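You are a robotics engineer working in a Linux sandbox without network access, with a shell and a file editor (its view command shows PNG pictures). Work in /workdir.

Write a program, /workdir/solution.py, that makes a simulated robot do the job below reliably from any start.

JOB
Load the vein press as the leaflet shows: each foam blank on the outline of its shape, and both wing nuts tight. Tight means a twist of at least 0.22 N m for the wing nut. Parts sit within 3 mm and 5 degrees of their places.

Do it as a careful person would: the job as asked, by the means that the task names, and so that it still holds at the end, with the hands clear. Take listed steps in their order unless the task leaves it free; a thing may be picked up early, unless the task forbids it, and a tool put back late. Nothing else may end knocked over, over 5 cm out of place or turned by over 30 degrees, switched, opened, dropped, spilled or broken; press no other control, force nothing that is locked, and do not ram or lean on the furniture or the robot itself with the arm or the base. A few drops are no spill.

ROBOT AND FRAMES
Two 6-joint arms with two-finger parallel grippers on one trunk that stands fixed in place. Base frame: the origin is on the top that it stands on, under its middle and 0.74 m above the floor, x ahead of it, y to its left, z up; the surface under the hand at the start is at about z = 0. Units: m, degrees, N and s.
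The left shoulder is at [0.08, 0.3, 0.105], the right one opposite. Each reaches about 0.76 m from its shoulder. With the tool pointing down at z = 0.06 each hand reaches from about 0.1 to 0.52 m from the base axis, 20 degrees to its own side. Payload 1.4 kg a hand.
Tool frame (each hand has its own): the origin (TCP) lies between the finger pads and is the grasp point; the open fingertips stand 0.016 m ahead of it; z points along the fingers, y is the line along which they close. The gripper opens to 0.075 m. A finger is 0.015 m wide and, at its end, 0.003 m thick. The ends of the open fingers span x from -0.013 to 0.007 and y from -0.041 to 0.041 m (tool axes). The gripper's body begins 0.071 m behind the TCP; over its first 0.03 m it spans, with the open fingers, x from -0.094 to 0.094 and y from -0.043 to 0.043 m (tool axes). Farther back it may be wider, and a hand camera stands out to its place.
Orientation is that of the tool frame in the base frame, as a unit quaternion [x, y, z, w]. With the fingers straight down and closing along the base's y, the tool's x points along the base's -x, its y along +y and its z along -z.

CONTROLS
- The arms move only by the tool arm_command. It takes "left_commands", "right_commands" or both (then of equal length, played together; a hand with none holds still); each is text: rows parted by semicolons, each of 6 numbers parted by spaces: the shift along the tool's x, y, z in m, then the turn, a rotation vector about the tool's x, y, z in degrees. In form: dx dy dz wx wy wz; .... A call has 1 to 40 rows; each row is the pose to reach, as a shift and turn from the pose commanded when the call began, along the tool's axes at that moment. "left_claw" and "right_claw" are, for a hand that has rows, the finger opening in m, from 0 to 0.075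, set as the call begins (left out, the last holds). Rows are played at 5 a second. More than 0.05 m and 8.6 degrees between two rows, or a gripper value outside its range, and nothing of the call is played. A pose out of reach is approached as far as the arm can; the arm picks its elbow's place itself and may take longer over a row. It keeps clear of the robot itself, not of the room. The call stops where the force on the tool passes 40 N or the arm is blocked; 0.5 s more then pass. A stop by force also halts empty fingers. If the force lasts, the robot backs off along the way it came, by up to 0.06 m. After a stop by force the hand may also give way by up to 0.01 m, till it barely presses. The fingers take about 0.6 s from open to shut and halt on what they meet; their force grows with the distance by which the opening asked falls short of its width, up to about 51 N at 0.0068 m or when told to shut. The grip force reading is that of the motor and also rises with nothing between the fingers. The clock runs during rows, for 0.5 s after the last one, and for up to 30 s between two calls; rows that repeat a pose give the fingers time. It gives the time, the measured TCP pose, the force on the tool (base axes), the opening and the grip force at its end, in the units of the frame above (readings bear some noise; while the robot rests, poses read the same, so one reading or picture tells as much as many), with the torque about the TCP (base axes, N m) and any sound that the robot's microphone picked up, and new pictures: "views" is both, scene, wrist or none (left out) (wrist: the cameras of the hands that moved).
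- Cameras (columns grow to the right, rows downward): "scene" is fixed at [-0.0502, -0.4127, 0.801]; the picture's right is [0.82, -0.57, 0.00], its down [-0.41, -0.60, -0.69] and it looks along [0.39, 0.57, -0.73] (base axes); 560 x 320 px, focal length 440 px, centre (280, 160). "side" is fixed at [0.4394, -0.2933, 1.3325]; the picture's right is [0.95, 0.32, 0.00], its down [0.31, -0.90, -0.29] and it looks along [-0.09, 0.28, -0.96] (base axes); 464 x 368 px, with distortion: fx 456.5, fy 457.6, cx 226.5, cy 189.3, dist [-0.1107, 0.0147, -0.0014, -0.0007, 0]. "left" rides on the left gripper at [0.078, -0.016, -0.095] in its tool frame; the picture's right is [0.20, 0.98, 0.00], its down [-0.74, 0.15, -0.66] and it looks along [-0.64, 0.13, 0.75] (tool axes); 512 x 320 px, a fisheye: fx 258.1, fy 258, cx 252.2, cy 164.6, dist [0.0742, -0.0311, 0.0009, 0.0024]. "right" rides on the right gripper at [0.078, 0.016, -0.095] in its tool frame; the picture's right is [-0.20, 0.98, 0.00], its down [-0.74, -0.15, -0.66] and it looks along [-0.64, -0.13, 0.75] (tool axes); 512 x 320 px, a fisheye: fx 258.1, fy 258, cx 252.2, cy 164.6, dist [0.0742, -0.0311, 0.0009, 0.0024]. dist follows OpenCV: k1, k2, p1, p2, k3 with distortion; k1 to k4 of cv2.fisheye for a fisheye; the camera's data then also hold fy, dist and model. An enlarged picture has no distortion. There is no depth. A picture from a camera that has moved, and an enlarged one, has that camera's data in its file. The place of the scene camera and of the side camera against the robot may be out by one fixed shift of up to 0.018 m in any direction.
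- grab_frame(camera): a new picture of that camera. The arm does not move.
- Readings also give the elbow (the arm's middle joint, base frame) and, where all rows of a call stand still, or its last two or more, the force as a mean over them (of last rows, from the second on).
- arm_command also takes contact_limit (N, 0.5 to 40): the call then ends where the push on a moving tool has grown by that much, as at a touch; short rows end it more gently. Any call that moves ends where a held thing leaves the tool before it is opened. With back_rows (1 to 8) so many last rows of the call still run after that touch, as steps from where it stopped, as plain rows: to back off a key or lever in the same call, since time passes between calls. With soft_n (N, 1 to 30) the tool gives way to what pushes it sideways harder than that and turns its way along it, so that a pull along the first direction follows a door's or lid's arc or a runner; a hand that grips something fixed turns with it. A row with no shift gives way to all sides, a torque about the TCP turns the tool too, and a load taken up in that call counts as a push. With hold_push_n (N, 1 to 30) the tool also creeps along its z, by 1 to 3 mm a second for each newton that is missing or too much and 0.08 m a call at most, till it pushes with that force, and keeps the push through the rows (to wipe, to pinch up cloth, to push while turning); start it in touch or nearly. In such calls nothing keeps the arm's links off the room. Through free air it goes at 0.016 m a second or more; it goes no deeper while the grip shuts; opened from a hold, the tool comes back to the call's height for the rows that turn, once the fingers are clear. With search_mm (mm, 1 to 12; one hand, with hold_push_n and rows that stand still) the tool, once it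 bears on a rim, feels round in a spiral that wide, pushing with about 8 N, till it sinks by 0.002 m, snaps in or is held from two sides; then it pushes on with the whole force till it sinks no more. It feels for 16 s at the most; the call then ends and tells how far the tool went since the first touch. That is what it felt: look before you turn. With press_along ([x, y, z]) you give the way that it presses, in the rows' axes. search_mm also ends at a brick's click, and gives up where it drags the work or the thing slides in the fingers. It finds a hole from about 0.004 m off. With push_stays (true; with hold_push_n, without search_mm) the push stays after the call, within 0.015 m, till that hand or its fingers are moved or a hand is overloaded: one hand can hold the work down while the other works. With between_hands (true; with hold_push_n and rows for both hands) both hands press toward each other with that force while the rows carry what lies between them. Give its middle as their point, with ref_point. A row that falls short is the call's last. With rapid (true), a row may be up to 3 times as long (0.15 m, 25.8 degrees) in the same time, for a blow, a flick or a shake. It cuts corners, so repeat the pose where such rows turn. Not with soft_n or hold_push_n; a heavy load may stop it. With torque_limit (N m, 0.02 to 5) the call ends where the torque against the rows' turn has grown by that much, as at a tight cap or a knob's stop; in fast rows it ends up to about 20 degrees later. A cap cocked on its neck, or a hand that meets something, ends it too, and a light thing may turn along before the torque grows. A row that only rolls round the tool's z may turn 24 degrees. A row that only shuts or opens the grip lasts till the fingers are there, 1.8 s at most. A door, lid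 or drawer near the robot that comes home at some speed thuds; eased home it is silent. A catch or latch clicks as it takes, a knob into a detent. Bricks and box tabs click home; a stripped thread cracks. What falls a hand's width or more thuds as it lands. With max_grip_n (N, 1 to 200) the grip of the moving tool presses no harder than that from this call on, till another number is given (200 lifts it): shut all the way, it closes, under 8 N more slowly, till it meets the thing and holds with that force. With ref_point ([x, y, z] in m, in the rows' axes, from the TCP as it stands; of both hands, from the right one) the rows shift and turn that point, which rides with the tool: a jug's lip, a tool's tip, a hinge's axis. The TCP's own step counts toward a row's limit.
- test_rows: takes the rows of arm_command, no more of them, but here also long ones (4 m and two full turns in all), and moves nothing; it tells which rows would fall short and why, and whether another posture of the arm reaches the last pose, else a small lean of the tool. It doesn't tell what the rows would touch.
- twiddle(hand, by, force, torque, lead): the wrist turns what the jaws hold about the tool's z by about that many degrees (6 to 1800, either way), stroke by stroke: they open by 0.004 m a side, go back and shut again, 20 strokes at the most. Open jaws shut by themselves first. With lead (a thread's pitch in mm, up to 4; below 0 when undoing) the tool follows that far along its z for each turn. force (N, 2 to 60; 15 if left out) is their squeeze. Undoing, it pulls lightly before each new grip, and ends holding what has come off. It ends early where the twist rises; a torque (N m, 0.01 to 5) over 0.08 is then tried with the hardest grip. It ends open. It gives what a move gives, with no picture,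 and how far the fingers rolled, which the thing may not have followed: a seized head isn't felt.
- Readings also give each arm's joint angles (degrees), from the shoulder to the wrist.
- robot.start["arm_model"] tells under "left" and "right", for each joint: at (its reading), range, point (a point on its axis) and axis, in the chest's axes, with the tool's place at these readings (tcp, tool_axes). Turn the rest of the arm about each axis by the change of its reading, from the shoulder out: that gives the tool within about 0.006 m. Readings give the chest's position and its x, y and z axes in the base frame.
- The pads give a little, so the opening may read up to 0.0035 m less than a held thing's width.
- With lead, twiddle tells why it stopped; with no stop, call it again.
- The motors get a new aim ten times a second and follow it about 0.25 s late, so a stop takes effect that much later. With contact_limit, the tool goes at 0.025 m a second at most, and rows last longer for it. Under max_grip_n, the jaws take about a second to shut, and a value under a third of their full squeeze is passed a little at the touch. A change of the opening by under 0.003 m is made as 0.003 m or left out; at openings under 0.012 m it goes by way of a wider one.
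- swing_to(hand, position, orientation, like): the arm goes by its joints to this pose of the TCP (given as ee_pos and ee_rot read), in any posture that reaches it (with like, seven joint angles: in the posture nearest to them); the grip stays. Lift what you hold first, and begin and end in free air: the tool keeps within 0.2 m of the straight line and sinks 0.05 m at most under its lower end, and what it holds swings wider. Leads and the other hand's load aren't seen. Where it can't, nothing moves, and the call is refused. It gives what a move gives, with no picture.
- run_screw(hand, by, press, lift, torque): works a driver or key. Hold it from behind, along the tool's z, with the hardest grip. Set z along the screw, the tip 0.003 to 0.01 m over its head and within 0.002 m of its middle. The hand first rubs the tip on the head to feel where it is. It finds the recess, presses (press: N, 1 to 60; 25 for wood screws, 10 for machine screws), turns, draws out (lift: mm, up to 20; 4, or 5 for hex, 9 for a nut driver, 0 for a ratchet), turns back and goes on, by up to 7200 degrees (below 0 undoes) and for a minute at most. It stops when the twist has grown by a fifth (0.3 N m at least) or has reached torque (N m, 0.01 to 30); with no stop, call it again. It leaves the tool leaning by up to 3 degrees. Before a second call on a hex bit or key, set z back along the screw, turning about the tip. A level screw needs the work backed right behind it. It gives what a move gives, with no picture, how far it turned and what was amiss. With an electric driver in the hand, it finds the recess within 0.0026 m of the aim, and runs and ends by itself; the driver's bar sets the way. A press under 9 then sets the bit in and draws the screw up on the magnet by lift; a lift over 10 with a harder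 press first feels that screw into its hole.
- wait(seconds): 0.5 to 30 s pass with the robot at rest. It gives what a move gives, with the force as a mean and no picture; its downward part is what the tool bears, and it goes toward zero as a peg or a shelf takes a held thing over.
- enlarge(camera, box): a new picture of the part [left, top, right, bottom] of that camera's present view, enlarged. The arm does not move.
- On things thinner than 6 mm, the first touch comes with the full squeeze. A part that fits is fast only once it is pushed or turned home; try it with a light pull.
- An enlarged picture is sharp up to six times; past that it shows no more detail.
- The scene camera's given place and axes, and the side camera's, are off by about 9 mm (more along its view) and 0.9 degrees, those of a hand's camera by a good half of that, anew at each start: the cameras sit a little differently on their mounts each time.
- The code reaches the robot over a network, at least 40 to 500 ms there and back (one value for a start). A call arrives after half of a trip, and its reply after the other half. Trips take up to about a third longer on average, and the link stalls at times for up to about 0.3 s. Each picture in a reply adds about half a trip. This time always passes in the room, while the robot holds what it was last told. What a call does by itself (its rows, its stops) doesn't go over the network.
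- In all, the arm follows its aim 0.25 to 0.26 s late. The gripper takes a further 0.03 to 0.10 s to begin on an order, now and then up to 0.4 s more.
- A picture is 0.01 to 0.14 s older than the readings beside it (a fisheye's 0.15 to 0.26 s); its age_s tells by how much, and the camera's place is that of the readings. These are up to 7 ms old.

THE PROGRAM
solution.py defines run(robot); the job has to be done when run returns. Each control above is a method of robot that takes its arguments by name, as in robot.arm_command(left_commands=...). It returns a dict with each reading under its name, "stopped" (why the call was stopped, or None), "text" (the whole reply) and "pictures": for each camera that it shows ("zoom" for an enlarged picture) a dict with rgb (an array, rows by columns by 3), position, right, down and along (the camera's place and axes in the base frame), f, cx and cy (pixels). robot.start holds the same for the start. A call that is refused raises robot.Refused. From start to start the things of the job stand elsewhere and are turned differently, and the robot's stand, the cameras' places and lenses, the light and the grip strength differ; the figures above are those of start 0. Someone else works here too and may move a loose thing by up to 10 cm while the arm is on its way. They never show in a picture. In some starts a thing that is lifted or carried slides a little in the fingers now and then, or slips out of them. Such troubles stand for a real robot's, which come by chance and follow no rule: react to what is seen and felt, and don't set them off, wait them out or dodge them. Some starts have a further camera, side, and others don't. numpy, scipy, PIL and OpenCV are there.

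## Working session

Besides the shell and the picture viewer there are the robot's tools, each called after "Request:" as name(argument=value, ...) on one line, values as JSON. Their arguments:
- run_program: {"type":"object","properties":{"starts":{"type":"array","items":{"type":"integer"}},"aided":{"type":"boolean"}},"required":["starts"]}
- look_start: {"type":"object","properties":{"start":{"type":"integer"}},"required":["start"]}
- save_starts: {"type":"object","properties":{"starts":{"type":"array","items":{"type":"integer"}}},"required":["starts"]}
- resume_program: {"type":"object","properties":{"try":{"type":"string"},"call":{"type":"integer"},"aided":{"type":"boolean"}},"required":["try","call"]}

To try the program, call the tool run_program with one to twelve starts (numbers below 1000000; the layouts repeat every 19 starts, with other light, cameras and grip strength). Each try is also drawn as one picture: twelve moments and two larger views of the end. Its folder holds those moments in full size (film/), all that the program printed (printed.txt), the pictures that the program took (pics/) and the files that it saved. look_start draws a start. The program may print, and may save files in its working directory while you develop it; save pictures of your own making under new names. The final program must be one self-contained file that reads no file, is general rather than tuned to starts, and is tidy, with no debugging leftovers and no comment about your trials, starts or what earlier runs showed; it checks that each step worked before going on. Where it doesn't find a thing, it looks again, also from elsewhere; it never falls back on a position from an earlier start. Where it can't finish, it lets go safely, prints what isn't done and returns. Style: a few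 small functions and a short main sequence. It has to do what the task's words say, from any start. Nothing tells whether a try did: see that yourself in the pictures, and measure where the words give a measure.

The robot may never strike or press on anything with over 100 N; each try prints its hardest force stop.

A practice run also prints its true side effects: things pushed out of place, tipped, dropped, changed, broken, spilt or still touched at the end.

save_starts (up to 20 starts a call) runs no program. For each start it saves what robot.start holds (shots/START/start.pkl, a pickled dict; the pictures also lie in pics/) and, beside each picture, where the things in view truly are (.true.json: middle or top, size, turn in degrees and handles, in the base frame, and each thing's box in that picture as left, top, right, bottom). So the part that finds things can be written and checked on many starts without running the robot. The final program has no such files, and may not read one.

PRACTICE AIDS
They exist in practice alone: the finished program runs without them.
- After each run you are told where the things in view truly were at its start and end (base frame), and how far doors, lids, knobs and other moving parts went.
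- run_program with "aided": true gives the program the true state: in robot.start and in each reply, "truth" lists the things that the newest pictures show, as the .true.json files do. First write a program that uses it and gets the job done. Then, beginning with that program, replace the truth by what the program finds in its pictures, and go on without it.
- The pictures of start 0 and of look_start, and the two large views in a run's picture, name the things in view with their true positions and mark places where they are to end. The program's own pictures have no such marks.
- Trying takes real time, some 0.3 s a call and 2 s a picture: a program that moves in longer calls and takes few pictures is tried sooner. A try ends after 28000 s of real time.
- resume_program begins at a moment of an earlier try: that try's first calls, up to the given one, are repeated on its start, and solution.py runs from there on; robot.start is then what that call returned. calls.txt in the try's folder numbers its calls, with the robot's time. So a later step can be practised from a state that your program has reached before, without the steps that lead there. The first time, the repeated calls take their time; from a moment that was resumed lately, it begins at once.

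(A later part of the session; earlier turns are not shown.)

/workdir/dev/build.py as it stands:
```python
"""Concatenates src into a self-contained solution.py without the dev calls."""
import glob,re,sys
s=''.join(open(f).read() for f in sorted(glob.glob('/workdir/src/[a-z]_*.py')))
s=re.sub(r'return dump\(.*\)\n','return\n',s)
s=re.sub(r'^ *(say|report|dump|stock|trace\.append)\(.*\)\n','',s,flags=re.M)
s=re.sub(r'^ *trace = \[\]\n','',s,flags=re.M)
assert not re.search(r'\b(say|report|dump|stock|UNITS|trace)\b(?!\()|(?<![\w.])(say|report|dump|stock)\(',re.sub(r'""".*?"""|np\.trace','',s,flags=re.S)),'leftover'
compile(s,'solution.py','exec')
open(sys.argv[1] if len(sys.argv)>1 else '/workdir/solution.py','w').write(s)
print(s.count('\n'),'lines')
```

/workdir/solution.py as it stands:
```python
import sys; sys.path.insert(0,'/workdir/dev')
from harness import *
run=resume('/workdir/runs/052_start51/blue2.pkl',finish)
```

```bash
cd /workdir && python3 dev/build.py && sed -n 1,620p solution.py
```

```text
1859 lines
import itertools
import math
from collections import namedtuple
from contextlib import suppress

import cv2
import numpy as np
from scipy.spatial import ConvexHull
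from scipy.spatial.transform import Rotation

MM, DEG = 1e-3, math.pi / 180
inv, norm = np.linalg.inv, np.linalg.norm


# ---------------------------------------------------------------- poses

def pose(twist):
    """The 4 x 4 pose for a rotation vector followed by a position."""
    T = np.eye(4)
    T[:3, :3] = cv2.Rodrigues(np.array(twist[:3], float))[0]
    T[:3, 3] = twist[3:]
    return T


def twist_of(T):
    return np.r_[Rotation.from_matrix(T[:3, :3]).as_rotvec(), T[:3, 3]]


def shift(x=0.0, y=0.0, z=0.0):
    T = np.eye(4)
    T[:3, 3] = x, y, z
    return T


def turn(axis, angle):
    i, j = {"x": (1, 2), "y": (2, 0), "z": (0, 1)}[axis]
    T = np.eye(4)
    T[i, i] = T[j, j] = math.cos(angle)
    T[j, i] = math.sin(angle)
    T[i, j] = -T[j, i]
    return T


def carry(T, points):
    return np.asarray(points) @ T[:3, :3].T + T[:3, 3]


def adjoint(T):
    """Takes a twist in the frame T to the frame in which T is given."""
    A = np.zeros((6, 6))
    A[:3, :3] = A[3:, 3:] = T[:3, :3]
    A[3:, :3] = np.cross(T[:3, 3], T[:3, :3].T).T
    return A


def heading(T):
    return math.atan2(T[1, 0], T[0, 0])


def unit(v):
    return v / (norm(v, axis=-1, keepdims=True) + 1e-12)


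DOWN = turn("y", math.pi)


# ---------------------------------------------------------------- shapes

def edge(a, b, face1, face2):
    """Points along an edge: each with its stretch of the edge and the normals of the two faces."""
    n = int(np.clip(round(norm(b - a) / (2 * MM)), 1, 40))
    return [(a + (b - a) * (i + 0.5) / n, (b - a) / n, face1, face2) for i in range(n)]


def rim(x, y, radius, height):
    """The same for both mouths of a round hole."""
    return [(np.array([x + radius * u, y + radius * v, z]) * MM, np.array([-v, u, 0]) * radius * 0.4 * MM,
             (0, 0, up), (0, 0, up)) for u, v in ring(1, 16) for z, up in ((0, -1), (height, 1))]


class Shape:
    """A union of convex bodies, given by their corners in mm, with round holes (x, y, radius, height)."""

    def __init__(self, *bodies, holes=()):
        planes, edges = [], []
        for corners in bodies:
            hull = ConvexHull(np.asarray(corners, float) * MM)
            planes.append(hull.equations[np.unique(hull.equations.round(5) + 0.0, axis=0, return_index=True)[1]])
            for (i, k), j in np.ndenumerate(hull.neighbors):
                faces = hull.equations[[i, j], :3]
                if i < j and faces[0] @ faces[1] < 0.99999:
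                    edges += edge(*hull.points[np.delete(hull.simplices[i], k)], *faces)
        self.planes = np.concatenate(planes)
        self.firsts = np.cumsum([0] + [len(p) for p in planes[:-1]])
        self.corners = np.concatenate(bodies) * MM
        edges = np.array(edges)
        points = np.r_[self.corners, edges[:, 0]]
        self.cloud = points[np.unique((points / (3 * MM)).round(), axis=0, return_index=True)[1]]
        self.middle = (points.min(0) + points.max(0)) / 2
        self.radius = norm(points - self.middle, axis=1).max()
        aside = (edges[:, 2] - edges[:, 3]) * 0.3 * MM
        bare = np.minimum(self.distance(edges[:, 0] + aside), self.distance(edges[:, 0] - aside)) > -1e-6
        self.edges = np.concatenate([edges[bare]] + [rim(*hole) for hole in holes])

    def top_only(self):
        """The same shape, to be matched by its top face alone."""
        top = self.edges[self.edges[:, 0, 2] > self.corners[:, 2].max() - 1e-6]
        sides = top[:, 2:, 2] < 0.5
        top[:, 2:][sides] = top[:, 2:][sides] * 0.01 - [0, 0, 1]
        self.edges = top
        return self

    def squashed(self, along, width):
        """The same convex shape, pressed to that width along a direction."""
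        share = max(0, 1 - width / np.ptp(self.corners @ along))
        return Shape((self.corners - share * np.outer((self.corners - self.middle) @ along, along)) / MM)

    def distance(self, points):
        """How far the points are outside, at the least."""
        heights = self.planes[:, :3] @ points.T + self.planes[:, 3:]
        return np.maximum.reduceat(heights, self.firsts).min(0)

    def hides(self, eye, points, grow):
        """Which of the points lie behind the shape, grown by that much."""
        room = grow - self.planes[:, 3:] - self.planes[:, :3] @ eye[:, None]
        rate = self.planes[:, :3] @ (points - eye).T
        reach = room / np.where(rate == 0, 1e-12, rate)
        enter = np.maximum.reduceat(np.where(rate < 0, reach, 0), self.firsts)
        leave = np.minimum.reduceat(np.where(rate >= 0, reach, 1), self.firsts)
        return (np.maximum(enter, 0) < np.minimum(leave, 1)).any(0)


def ring(radius, n=24, x=0.0, y=0.0):
    angles = np.arange(n) * 2 * math.pi / n
    return np.c_[x + radius * np.cos(angles), y + radius * np.sin(angles)]


def box(xs, ys, zs):
    return np.array(list(itertools.product(xs, ys, zs)), float)


def prism(outline, *heights):
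    return np.array([(x, y, z) for x, y in outline for z in heights])


def lathe(*profile, x=0.0, y=0.0, n=24):
    return np.concatenate([prism(ring(radius, n, x, y), z) for radius, z in profile])


# ---------------------------------------------------------------- the parts, in mm, each standing on its z = 0

def blank(*half_widths):
    return Shape(prism([(x, side * y) for x, y in zip(STATIONS, half_widths) for side in (1, -1)], 0, 3))


def slab(length, width, height):
    return box((-length / 2, length / 2), (-width / 2, width / 2), (0, height))


def finger(side):
    """A finger in the tool's axes, with its pad at y = 0; only its last 50 mm are matched with pictures."""
    cuts = [box((x, 7), (side * inner, side * outer), (z,)) for z, x, inner, outer in (
        (16, -4, 0, 2.8), (2.6, -16.2, 0, 5.2), (-11.2, -28.6, 0.8, 7.6), (-39, -54.1, 2.6, 19.2),
        (-47, -70, 3, 24), (-52, -92, 3, 27), (-66, -92, 3, 27))]
    shape = Shape(*[np.r_[a, b] for a, b in zip(cuts, cuts[1:])])
    shape.edges = shape.edges[shape.edges[:, 0, 2] > -34 * MM]
    return shape


FINGERS = finger(1), finger(-1)
PALM = Shape(box((-96, 13), (-48, 48), (-60, -95)))
WRIST = Shape(box((-96, -12), (-32, 32), (-95, -135)), lathe((85, -135), (85, -205), x=-44, n=8),
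              box((-12, 90), (-25, 25), (-111, -129)),
              [(x, y, z) for x, z in ((66, -104), (85, -88), (107, -115), (88, -132)) for y in (-32, 32)])
POSTS, KEY = (-70, 70), (-54, 18)
POST_HOLES = [(x, 0, 4.6, 14) for x in POSTS]
WING = [(7, 2), (19.8, 9), (21.3, 20.2), (20.3, 22.4), (18.1, 23.8), (14, 23.8), (11.7, 22.8), (7, 12.1)]
STATIONS = (-44, -40, -35, -28, -20, -12, -4, 4, 12, 20, 28, 35, 40, 44)

BOARD = Shape(slab(640, 300, 9))
RODS = [lathe((4, 12), (4, 93), (3, 94), x=x, n=16) for x in POSTS]
PLATE, STUDS = Shape(slab(190, 80, 12)), Shape(*RODS)
BASE = Shape(slab(190, 80, 12), lathe((3, 10), (3, 59), (1, 62), x=KEY[0], y=KEY[1], n=16), *RODS)
MOULD = Shape(slab(170, 56, 14), holes=POST_HOLES + [(*KEY, 3.6, 14)])
PALE_MOULD = Shape(slab(170, 56, 14), holes=POST_HOLES + [(*KEY, 3.6, 14)]).top_only()
BAR = Shape(slab(170, 32, 14), holes=POST_HOLES).top_only()
LEAF = blank(1.4, 7.5, 12.1, 16.7, 20, 21.8, 21.9, 20.7, 18.4, 15.3, 11.4, 7.4, 4.3, 1.4)
PETAL = blank(1.4, 3.7, 6.4, 9.9, 13.8, 17.3, 20.4, 22.8, 24, 23.7, 21.4, 17.1, 11.8, 1.4)
WASHER = Shape(lathe((10.4, 0), (11, 0.6), (11, 8.4), (10.4, 9)))
NUT = Shape(lathe((8, 0), (8.5, 0.5), (8.5, 12.5), (8, 13)),
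            *[[(side * x, y, z) for x, z in WING for y in (-1.9, 1.9)] for side in (1, -1)], holes=[(0, 0, 4.5, 13)])
SLABS, KEYED, BLANKS = (MOULD, PALE_MOULD, BAR), (BASE, MOULD, PALE_MOULD), (LEAF, PETAL)

TABLE = Shape(box((-900, 900), (-900, 900), (-200, 0)))
BACKDROP = Shape([(x, y, z) for x, z in ((4, 0), (135, 280), (300, 280), (300, 0)) for y in (-400, 400)],
                 *[box((-60, 300), (side * 460, side * 900), (0, 270)) for side in (1, -1)])
STANDS = Shape(*[lathe((4, 9), (4, 17), x=x, y=-275, n=8) for x in (-179, -249)],
               *[box((x - 11, x + 11), (-202, -138), (9, 17)) for x in (-135, -225)])
UNSEEN = Shape(box((0, 900), (-900, 900), (0, 125)), box((440, 900), (-900, 900), (0, 280)))
MAST = Shape(lathe((60, 0), (60, 45), (42, 90), x=5, n=12), np.r_[lathe((32, 60), x=5, n=8), lathe((32, 700), x=-100, n=8)])
SHOULDER = Shape(lathe((75, 0), (52, 40), (52, 110), n=12))
UPPER_ARM = Shape(lathe((54, -40), (54, 200), n=12))
HAND_ENDS = np.r_[FINGERS[0].cloud + [0, 0.0375, 0], FINGERS[1].cloud - [0, 0.0375, 0],
                  Shape(box((66, 107), (-32, 32), (-88, -132))).cloud]

BOARD_TOP, STAND_TOP, POST_TOP, HOVER = 9 * MM, 17 * MM, 94 * MM, 45 * MM
SEAT, PITCH, FIRST_TURN, ASKEW, WINGS_CLEAR = 85 * MM, 1.25 * MM, 140 * DEG, 22 * DEG, 59 * MM
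SNUG, TWIST, WRIST_STIFFNESS = 0.2, 0.5, 0.14 / DEG
UPRIGHT = np.eye(4)
LYING = shift(z=8.5 * MM) @ turn("x", 90 * DEG) @ shift(z=-12 * MM)
ON_WINGS = shift(z=7.6 * MM) @ turn("x", 120 * DEG) @ shift(z=-12 * MM)

# Colours against the board's, as ranges of log(red / green), log(green / blue) and log(brightness).
TAN = (-0.06, 0.07), (-0.09, 0.12), (-1.0, 0.6)
SLATE = (-0.45, -0.17), (-0.65, -0.33), (-1.4, -0.02)
TEAL = (-1.5, -0.35), (-0.5, 0.1), (-1.5, 0.5)
CREAM = (-0.19, -0.03), (-0.25, -0.06), (-0.7, 0.8)
BLUE = (-1.0, -0.2), (-1.4, -0.52), (-1.5, 0.5)
SILVER = (-0.27, -0.09), (-0.5, -0.23), (-0.45, 1.0)
STEEL = (-0.35, -0.03), (-0.55, -0.12), (-1.6, 1.0)
GREEN = (-3.0, -0.6), (0.05, 2.0), (-2.0, 0.3)
RED = (0.7, 3.5), (-1.5, 0.1), (-2.0, 0.3)
BLACK = (-0.35, 0.08), (-0.55, 0.0), (-3.5, -0.62)
GOLD = (-0.15, 0.6), (0.15, 3.0), (-2.0, 0.8)


# ---------------------------------------------------------------- pictures

class Picture:
    """A hand camera's picture, fisheye or enlarged; points are given in the camera's own axes."""

    def __init__(self, data, tan=None):
        self.rgb = np.asarray(data["rgb"], np.float32)
        self.size = np.array(self.rgb.shape[1::-1])
        self.f = np.array([data["f"], data.get("fy", data["f"])])
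        self.centre = np.array([data["cx"], data["cy"]]) - 0.5
        self.bend = np.r_[data["dist"][3::-1], 1.0] if data.get("model") == "fisheye" else None
        self.tan = self.board_colour(tan)

    def board_colour(self, known):
        """The board's colour, by which all others are judged."""
        logs = np.log(self.rgb.reshape(-1, 3)[::7] + 4)
        red, yellow = logs[:, 0] - logs[:, 1], logs[:, 1] - logs[:, 2]
        tan = (red > 0.03) & (red < 0.35) & (yellow > 0.2) & (yellow < 0.6) & (logs[:, 1] > 4.2)
        if tan.mean() > 0.08:
            return np.median(logs[tan], 0)
        return np.log([190, 160, 112]) if known is None else known

    def project(self, points):
        if self.bend is None:
            return points[:, :2] / np.maximum(points[:, 2:], 1e-4) * self.f + self.centre
        angle = np.arctan2(norm(points[:, :2], axis=1), points[:, 2])
        radius = angle * np.polyval(self.bend, np.minimum(angle ** 2, 2))
        return unit(points[:, :2]) * radius[:, None] * self.f + self.centre

    def rays(self, pixels):
        flat = (pixels - self.centre) / self.f
        if self.bend is None:
            return np.c_[flat, np.ones(len(flat))]
        radius = angle = norm(flat, axis=1)
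        for _ in range(4):
            angle = radius / np.polyval(self.bend, angle ** 2)
        return np.c_[unit(flat) * np.sin(angle)[:, None], np.cos(angle)]

    def shows(self, points, border=3):
        pixels = self.project(points)
        return (points[:, 2] > 0.02) & (pixels > border).all(1) & (pixels < self.size - 1 - border).all(1)

    def at(self, pixels):
        return cv2.remap(self.rgb, pixels.astype(np.float32), None, cv2.INTER_LINEAR, borderMode=cv2.BORDER_REPLICATE)

    def likeness(self, rgb, colour):
        """From 0 to 1: how well the samples lie within the colour's ranges."""
        red, green, blue = np.moveaxis(np.log(rgb + 4) - self.tan, -1, 0)
        inside = [np.minimum(value - low, high - value) / soft for value, (low, high), soft in
                  zip((red - green, green - blue, (red + green + blue) / 3), colour, (0.05, 0.07, 0.25))]
        return np.clip(0.5 + np.min(inside, 0), 0, 1)


def visible_edges(picture, shape, T, others):
    """The shape's edge points that the camera sees, and which of them lie on its outline."""
    eye = inv(T)[:3, 3]
    edges = shape.edges
    front = np.einsum("nkj,nj->nk", edges[:, 2:], eye - edges[:, 0]) > 0
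    bend = np.einsum("nj,nj->n", edges[:, 2], edges[:, 3])
    outline = front[:, 0] != front[:, 1]
    keep = outline | front.all(1) & ((bend < 0.8) | (bend == 1))
    keep[keep] = picture.shows(carry(T, edges[keep, 0]))
    keep[keep] = ~shape.hides(eye, edges[keep, 0], -0.1 * MM)
    for other, place, grow in others:
        into = inv(place) @ T
        points = edges[keep, 0] + unit(eye - edges[keep, 0]) * 2 * MM
        keep[keep] = ~other.hides(carry(into, eye), carry(into, points), grow)
    return edges[keep], outline[keep]


def visible_pieces(picture, pieces, T, others):
    """The same for a body of several pieces (shape, colour, place), with the colour's ranges for each point."""
    found = []
    for piece in pieces:
        shape, colour, at = piece
        rest = [(other[0], T @ other[2], 0.3 * MM) for other in pieces if other is not piece]
        edges, outline = visible_edges(picture, shape, T @ at, [*others, *rest])
        edges = edges @ at[:3, :3].T
        edges[:, 0] += at[:3, 3]
        found.append((edges, outline, np.broadcast_to(colour, (len(edges), 3, 2))))
    edges, outline, colours = map(np.concatenate, zip(*found))
    return edges, outline, colours.transpose(1, 2, 0)[..., None]


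def edge_slopes(picture, edges, T):
    """For edge points: pixels, outward normals, lengths in pixels, and how a twist of the thing moves them outward."""
    points = carry(T, edges[:, 0])
    pixels = picture.project(points)
    flow = np.stack([picture.project(points + step) - pixels for step in T[:3, :3].T * 1e-5], 2) / 1e-5
    along = np.einsum("nij,nj->ni", flow, edges[:, 1])
    normals = unit(along[:, ::-1] * [1, -1])
    slopes = np.einsum("ni,nij->nj", normals, flow)
    side = np.where(np.einsum("nj,nkj->n", slopes, edges[:, 2:]) < 0, -1, 1)[:, None]
    return pixels, normals * side, norm(along, axis=1), np.c_[np.cross(edges[:, 0], slopes), slopes] * side


def seek_edges(picture, pixels, normals, outline, colour, reach):
    """How far along its normal each edge shows in the picture, and how well it suits the colour."""
    step = np.maximum(0.75, reach / 8)
    offsets = np.outer(step, np.arange(-11, 12))
    grid = pixels[:, None] + normals[:, None] * offsets[..., None]
    across = normals[:, None, ::-1] * [1, -1]
    rgb = (picture.at(grid) + picture.at(grid + across) + picture.at(grid - across)) / 3
    contrast = norm(rgb[:, 2:] - rgb[:, :-2], axis=2)
    like = picture.likeness(rgb, colour)
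    inner, outer = np.maximum(like[:, :-6], like[:, 1:-5]), like[:, 6:]
    suits = np.where(outline[:, None], inner * (1 - 0.8 * outer), np.maximum(inner, outer))
    before, here, after, offsets = contrast[:, 1:-3], contrast[:, 2:-2], contrast[:, 3:-1], offsets[:, 3:-3]
    merit = ((here >= before) & (here > after) & (here > 9)) * np.sqrt(here) * (0.15 + suits)
    merit = merit * np.exp(-(offsets / reach[:, None]) ** 2)
    best = np.arange(len(pixels)), merit.argmax(1)
    peak = 0.5 * (before - after)[best] / np.minimum((before - 2 * here + after)[best], -1e-6)
    return offsets[best] + peak * step, np.where(merit[best] > 0, 0.15 + suits[best], 0)


def least_share(found, lengths, normals):
    """The share of the edges that was found, across that way in the picture where it is least."""
    few = 0.04 * lengths.sum() * np.eye(2)
    hits, total = (normals.T * weights @ normals + few for weights in (lengths * found, lengths))
    return np.linalg.eigvals(inv(total) @ hits).real.min()


def fit_shape(picture, pieces, T, spread, others=()):
    """Moves a body from the pose T, with that covariance, onto the picture's edges.

    Gives the pose, the picture's information about a further twist (matrix and vector),
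    and the share of the outline that was found; None if too little is in view.
    """
    start, stiffness = T, inv(spread)
    for step in range(12):
        if step % 3 == 0:
            edges, outline, colour = visible_pieces(picture, pieces, T, others)
        if outline.sum() < 8:
            return None
        pixels, normals, lengths, slopes = edge_slopes(picture, edges, T)
        scale = np.median(norm(slopes[:, 3:], axis=1))
        noise = math.hypot(0.35, (0.12 if len(pieces) < 3 else 0.25) * MM * scale)
        reach = 2.5 * np.sqrt(np.einsum("ni,ij,nj->n", slopes, spread, slopes))
        reach = np.maximum(np.minimum(reach, min(0.02, 0.6 * pieces[0][0].radius) * scale) * 0.65 ** step, 5 * noise)
        gaps, suits = seek_edges(picture, pixels, normals, outline, colour, reach)
        share = lengths / lengths.sum() * min(lengths.sum() / 8, 25) * np.where(outline, 1, 0.5)
        away, twist = twist_of(inv(start) @ T), np.zeros(6)
        for width in (reach, reach / 2, np.maximum(reach / 4, 1.5 * noise)):
            weights = share * np.minimum(2 * suits, 1) / (1 + ((gaps - slopes @ twist) / width) ** 2) ** 2 / noise ** 2
            matrix, vector = slopes.T * weights @ slopes, slopes.T @ (weights * gaps)
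            twist = np.linalg.solve(matrix + stiffness, vector - stiffness @ away)
        T = T @ pose(twist)
        if reach.max() == 5 * noise and np.abs(slopes @ twist).max() < 0.5 * noise:
            break
    found = (np.abs(gaps - slopes @ twist) < 2.5 * noise) * np.minimum(2.5 * suits, 1)
    telling = outline | (edges[:, 2] == edges[:, 3]).all(1)
    quality = min(np.average(found[outline], weights=lengths[outline]), 0.25 + least_share(found, lengths * telling, normals))
    return T, matrix, vector - matrix @ twist, quality


# ---------------------------------------------------------------- what is known, and how well

class Belief:
    """A Kalman filter over the poses of the things and the errors of the arms and their cameras."""

    SIZE = 160

    def __init__(self):
        self.spread = np.zeros((self.SIZE, self.SIZE))
        self.members, self.used = [], 0

    def enrol(self, member, count):
        self.members.append(member)
        self.used += count
        return slice(self.used - count, self.used)

    def forget(self, slot, spread):
        self.spread[slot, :] = self.spread[:, slot] = 0
        self.spread[slot, slot] = spread

    def between(self, frame, thing):
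        """The thing's pose in the frame, and how the unknowns twist it."""
        T = thing.T
        return inv(frame.T) @ T, adjoint(inv(T)) @ (thing.jacobian() - frame.jacobian())

    def absorb(self, camera, thing, seen, matrix, vector):
        moved = np.zeros(self.SIZE)
        for _ in range(3):
            T, J = self.between(camera, thing)
            gain = self.spread @ J.T @ inv(np.eye(6) + matrix @ J @ self.spread @ J.T)
            step = gain @ (vector - matrix @ (twist_of(inv(seen) @ T) - J @ moved)) - moved
            for member in self.members:
                member.correct(step[member.slot])
            moved += step
        self.spread -= gain @ matrix @ J @ self.spread
        self.spread = (self.spread + self.spread.T) / 2


class Thing:
    """Something with a pose of its own, in the room or in the frame of a parent that carries it."""

    def __init__(self, belief, name, shape=None, colour=None):
        self.belief, self.name, self.shape, self.colour = belief, name, shape, colour
        self.slot = belief.enrol(self, 6)
        self.parent, self.local, self.last, self.outline, self.keyed, self.tried = None, None, None, None, 0.0, []

    @property
    def T(self):
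        return self.local if self.parent is None else self.parent.T @ self.local

    def put(self, T, degrees, mm, parent=None):
        """Takes the thing to be at T, give or take so much about and along the room's axes."""
        self.parent, self.local = parent, T if parent is None else inv(parent.T) @ T
        self.belief.forget(self.slot, self.doubt(degrees, mm))

    def doubt(self, degrees, mm):
        axes = np.kron(np.eye(2), self.T[:3, :3])
        return axes.T * np.r_[np.broadcast_to(degrees, 3) * DEG, np.broadcast_to(mm, 3) * MM] ** 2 @ axes

    def loosen(self, degrees, mm):
        self.belief.spread[self.slot, self.slot] += self.doubt(degrees, mm)

    def jacobian(self):
        J = np.zeros((6, Belief.SIZE)) if self.parent is None else self.parent.jacobian()
        J[:, self.slot] = adjoint(self.T)
        return J

    def correct(self, step):
        if self.local is not None and step.any():
            self.local = self.local @ pose(step)


# ---------------------------------------------------------------- the arms

class Chain:
    """The joints of one arm: a turn, three parallel bends, a side bend and a roll."""

    def __init__(self, start, hand):
        model, joints = start["arm_model"][hand], [0, 1, 3, 4, 5, 6]
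        lift = np.array([0, 0, start["chest position"][2]])
        at, self.range = np.radians(model["at"])[joints], np.radians(model["range"])[joints]
        points, axes = np.array(model["point"])[joints] + lift, np.array(model["axis"])[joints]
        wrist = points[4] + axes[4] * (axes[4] @ (points[5] - points[4]))
        self.side = 1 if hand == "left" else -1
        self.foot = np.r_[points[0, :2], points[1, 2]]
        self.links = norm(np.diff([self.foot, *points[1:4], wrist], axis=0), axis=1)
        self.crook = math.acos((points[3, 2] - points[2, 2]) / self.links[2]) - at[1] - at[2]
        self.hand = shift(*np.array(model["tool_axes"]) @ (model["tcp"] + lift - wrist))

    def frames(self, q):
        """The frames of the six joints, and the tool's."""
        steps = (shift(*self.foot) @ turn("z", -self.side * q[0]),
                 shift(x=self.links[0]) @ turn("y", q[1]),
                 shift(z=self.links[1]) @ turn("y", q[2] + self.crook),
                 shift(z=self.links[2]) @ turn("y", q[3] - self.crook),
                 shift(z=self.links[3]) @ turn("x", self.side * (math.pi / 2 - q[4])),
                 turn("z", -self.side * q[5]), self.hand)
        return list(itertools.accumulate(steps, np.matmul))

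    def tool(self, q):
        return self.frames(q)[-1]

    def twists(self, q):
        """How each joint moves the tool: turn and shift at the base's origin."""
        frames = np.array(self.frames(q)[:6])
        axes = frames[range(6), :3, [2, 1, 1, 1, 0, 2]] * np.array([-self.side, 1, 1, 1, -self.side, -self.side])[:, None]
        return np.c_[axes, np.cross(frames[:, :3, 3], axes)].T

    def solve(self, T):
        """The joint angles for a tool pose, or None if it is too far."""
        x, y, z = T[:3, 3] - T[:3, :3] @ self.hand[:3, 3] - self.foot
        heading = math.atan2(y, x)
        R = turn("z", -heading) @ T
        pitch = (math.atan2(R[0, 2], R[2, 2]) + 1) % (2 * math.pi) - 1
        offset, upper, fore, wrist = self.links
        out, up = math.hypot(x, y) - offset - wrist * math.sin(pitch), z - wrist * math.cos(pitch)
        cosine = (out ** 2 + up ** 2 - upper ** 2 - fore ** 2) / (2 * upper * fore)
        if abs(cosine) > 1:
            return None
        elbow = math.acos(cosine)
        shoulder = math.atan2(out, up) - math.atan2(fore * math.sin(elbow), upper + fore * cosine)
        R = turn("y", -pitch) @ R
        return np.array([-self.side * heading, shoulder, elbow - self.crook, pitch - shoulder - elbow + self.crook,
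                         math.pi / 2 - self.side * math.atan2(-R[1, 2], R[2, 2]),
                         -self.side * math.atan2(-R[0, 1], R[0, 0])])

    def cramped(self, q):
        """Whether the fingers or the camera come too near the upper arm."""
        if q[2] < 115 * DEG:
            return False
        frames = self.frames(q)
        return UPPER_ARM.distance(carry(inv(frames[1]) @ frames[-1], HAND_ENDS)).min() < 0

    def leeway(self, q):
        return min((q - self.range[:, 0]).min(), (self.range[:, 1] - q).min())


class Trouble(Exception):
    """A step did not go as it should."""


class Stiff(Trouble):
    """A turn was stopped by its twist."""


class Slipped(Trouble):
    """What was held has left the fingers."""


class Arm:
    """One arm. Its joints read some degrees off; the belief holds a steady and a passing part of that."""

    PASSING = np.array([0.25, 0.2, 0.2, 0.3, 0.25, 0.25]) * DEG
    SHAKE = np.outer(np.r_[np.linspace(1.4, 0.42, 10) * (-1) ** np.arange(10), 0], [0.5, 1, -1, 1, 1, 1]) * DEG

    def __init__(self, robot, belief, hand):
        self.robot, self.belief, self.hand = robot, belief, hand
        self.chain, self.slot = Chain(robot.start, hand), belief.enrol(self, 12)
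        belief.forget(self.slot, np.diag(np.r_[[2.5 * DEG] * 6, self.PASSING] ** 2))
        self.errors, self.sag, self.q, self.adrift, self.force = np.zeros(12), np.zeros(6), None, True, 200
        self.camera = Thing(belief, "camera")
        self.fingers = [Thing(belief, "finger", shape, BLACK) for shape in FINGERS]
        self.read(robot.start)
        shot = robot.start["pictures"][hand]
        self.aim, self.wide = self.q, Picture(shot)
        mount = shift(*shot["position"])
        mount[:3, :3] = Rotation.from_matrix(np.array([shot["right"], shot["down"], shot["along"]]).T).as_matrix()
        self.camera.put(mount, 0, 0, self)
        belief.forget(self.camera.slot, np.diag(np.r_[[0.3 * DEG] * 3, 3 * MM, 3 * MM, 7 * MM] ** 2))

    @property
    def offsets(self):
        return self.errors[:6] + self.errors[6:]

    @property
    def T(self):
        return self.chain.tool(self.q + self.offsets)

    def jacobian(self):
        J = np.zeros((6, Belief.SIZE))
        J[:, self.slot] = np.tile(self.chain.twists(self.q + self.offsets), 2)
        return J

    def correct(self, step):
        self.errors += step

    def read(self, reply):
        self.reply = reply
        T = pose(np.r_[Rotation.from_quat(reply[self.hand + "_ee_rot"]).as_rotvec(), reply[self.hand + "_ee_pos"]])
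        before, self.q = self.q, self.chain.solve(T)
        if self.q is None:
            self.q = np.radians(reply[self.hand + "_joint angles"])[[0, 1, 3, 4, 5, 6]]
        if before is not None:
            passing, kept = slice(self.slot.start + 6, self.slot.stop), math.exp(-norm(self.q - before) / (80 * DEG))
            self.errors[6:] *= kept
            self.belief.spread[passing] *= kept
            self.belief.spread[:, passing] *= kept
            self.belief.spread[passing, passing] += np.diag(self.PASSING ** 2 * (1 - kept ** 2))
        self.opening = reply[self.hand + "_grip_width"]
        for side, thing in zip((1, -1), self.fingers):
            thing.put(self.T @ shift(y=side * self.opening / 2), 0.02, 0.05, self)
        return reply

    def hand_shapes(self):
        return [(f.shape, f.T) for f in self.fingers] + [(PALM, self.T)]

    def joints_for(self, T, leeway=3 * DEG):
        """The true joint angles for a tool pose, if the arm can be told to take them."""
        q = self.chain.solve(T)
        if q is None or self.chain.leeway(q - self.offsets) < leeway or self.chain.cramped(q - self.offsets):
            return None
        return q

    def tell(self, control, **arguments):
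        try:
            return self.read(control(**arguments))
        except self.robot.Refused as why:
            raise Trouble(why) from None

    def play(self, aims, claw=None, **options):
        """Commands these joint angles in turn. Raises Trouble if the arm is stopped on the way."""
        if claw is not None:
            options[self.hand + "_claw"] = float(claw)
        for first in range(0, len(aims), 40):
            origin, batch = inv(self.chain.tool(self.aim)), aims[first:first + 40]
            twists = [twist_of(origin @ self.chain.tool(q)) for q in batch]
            rows = ";".join(" ".join(f"{value:.6f}" for value in np.r_[t[3:], t[:3] / DEG]) for t in twists)
            reply = self.tell(self.robot.arm_command, **{self.hand + "_commands": rows}, **options)
            self.aim = batch[-1]
            if reply["stopped"] or any("out of reach" in key for key in reply):
                self.aim, self.adrift = self.q + self.sag, True
                why = reply["stopped"] or "out of reach"
                raise (Stiff if "torque grew" in why else Slipped if "left the tool" in why else Trouble)(why)
        return reply

    def aim_for(self, q):
        return np.clip(q - self.offsets + self.sag, *(self.chain.range + [1.6 * DEG, -1.6 * DEG]).T)

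    def between(self, first, last, stride=35 * MM):
```

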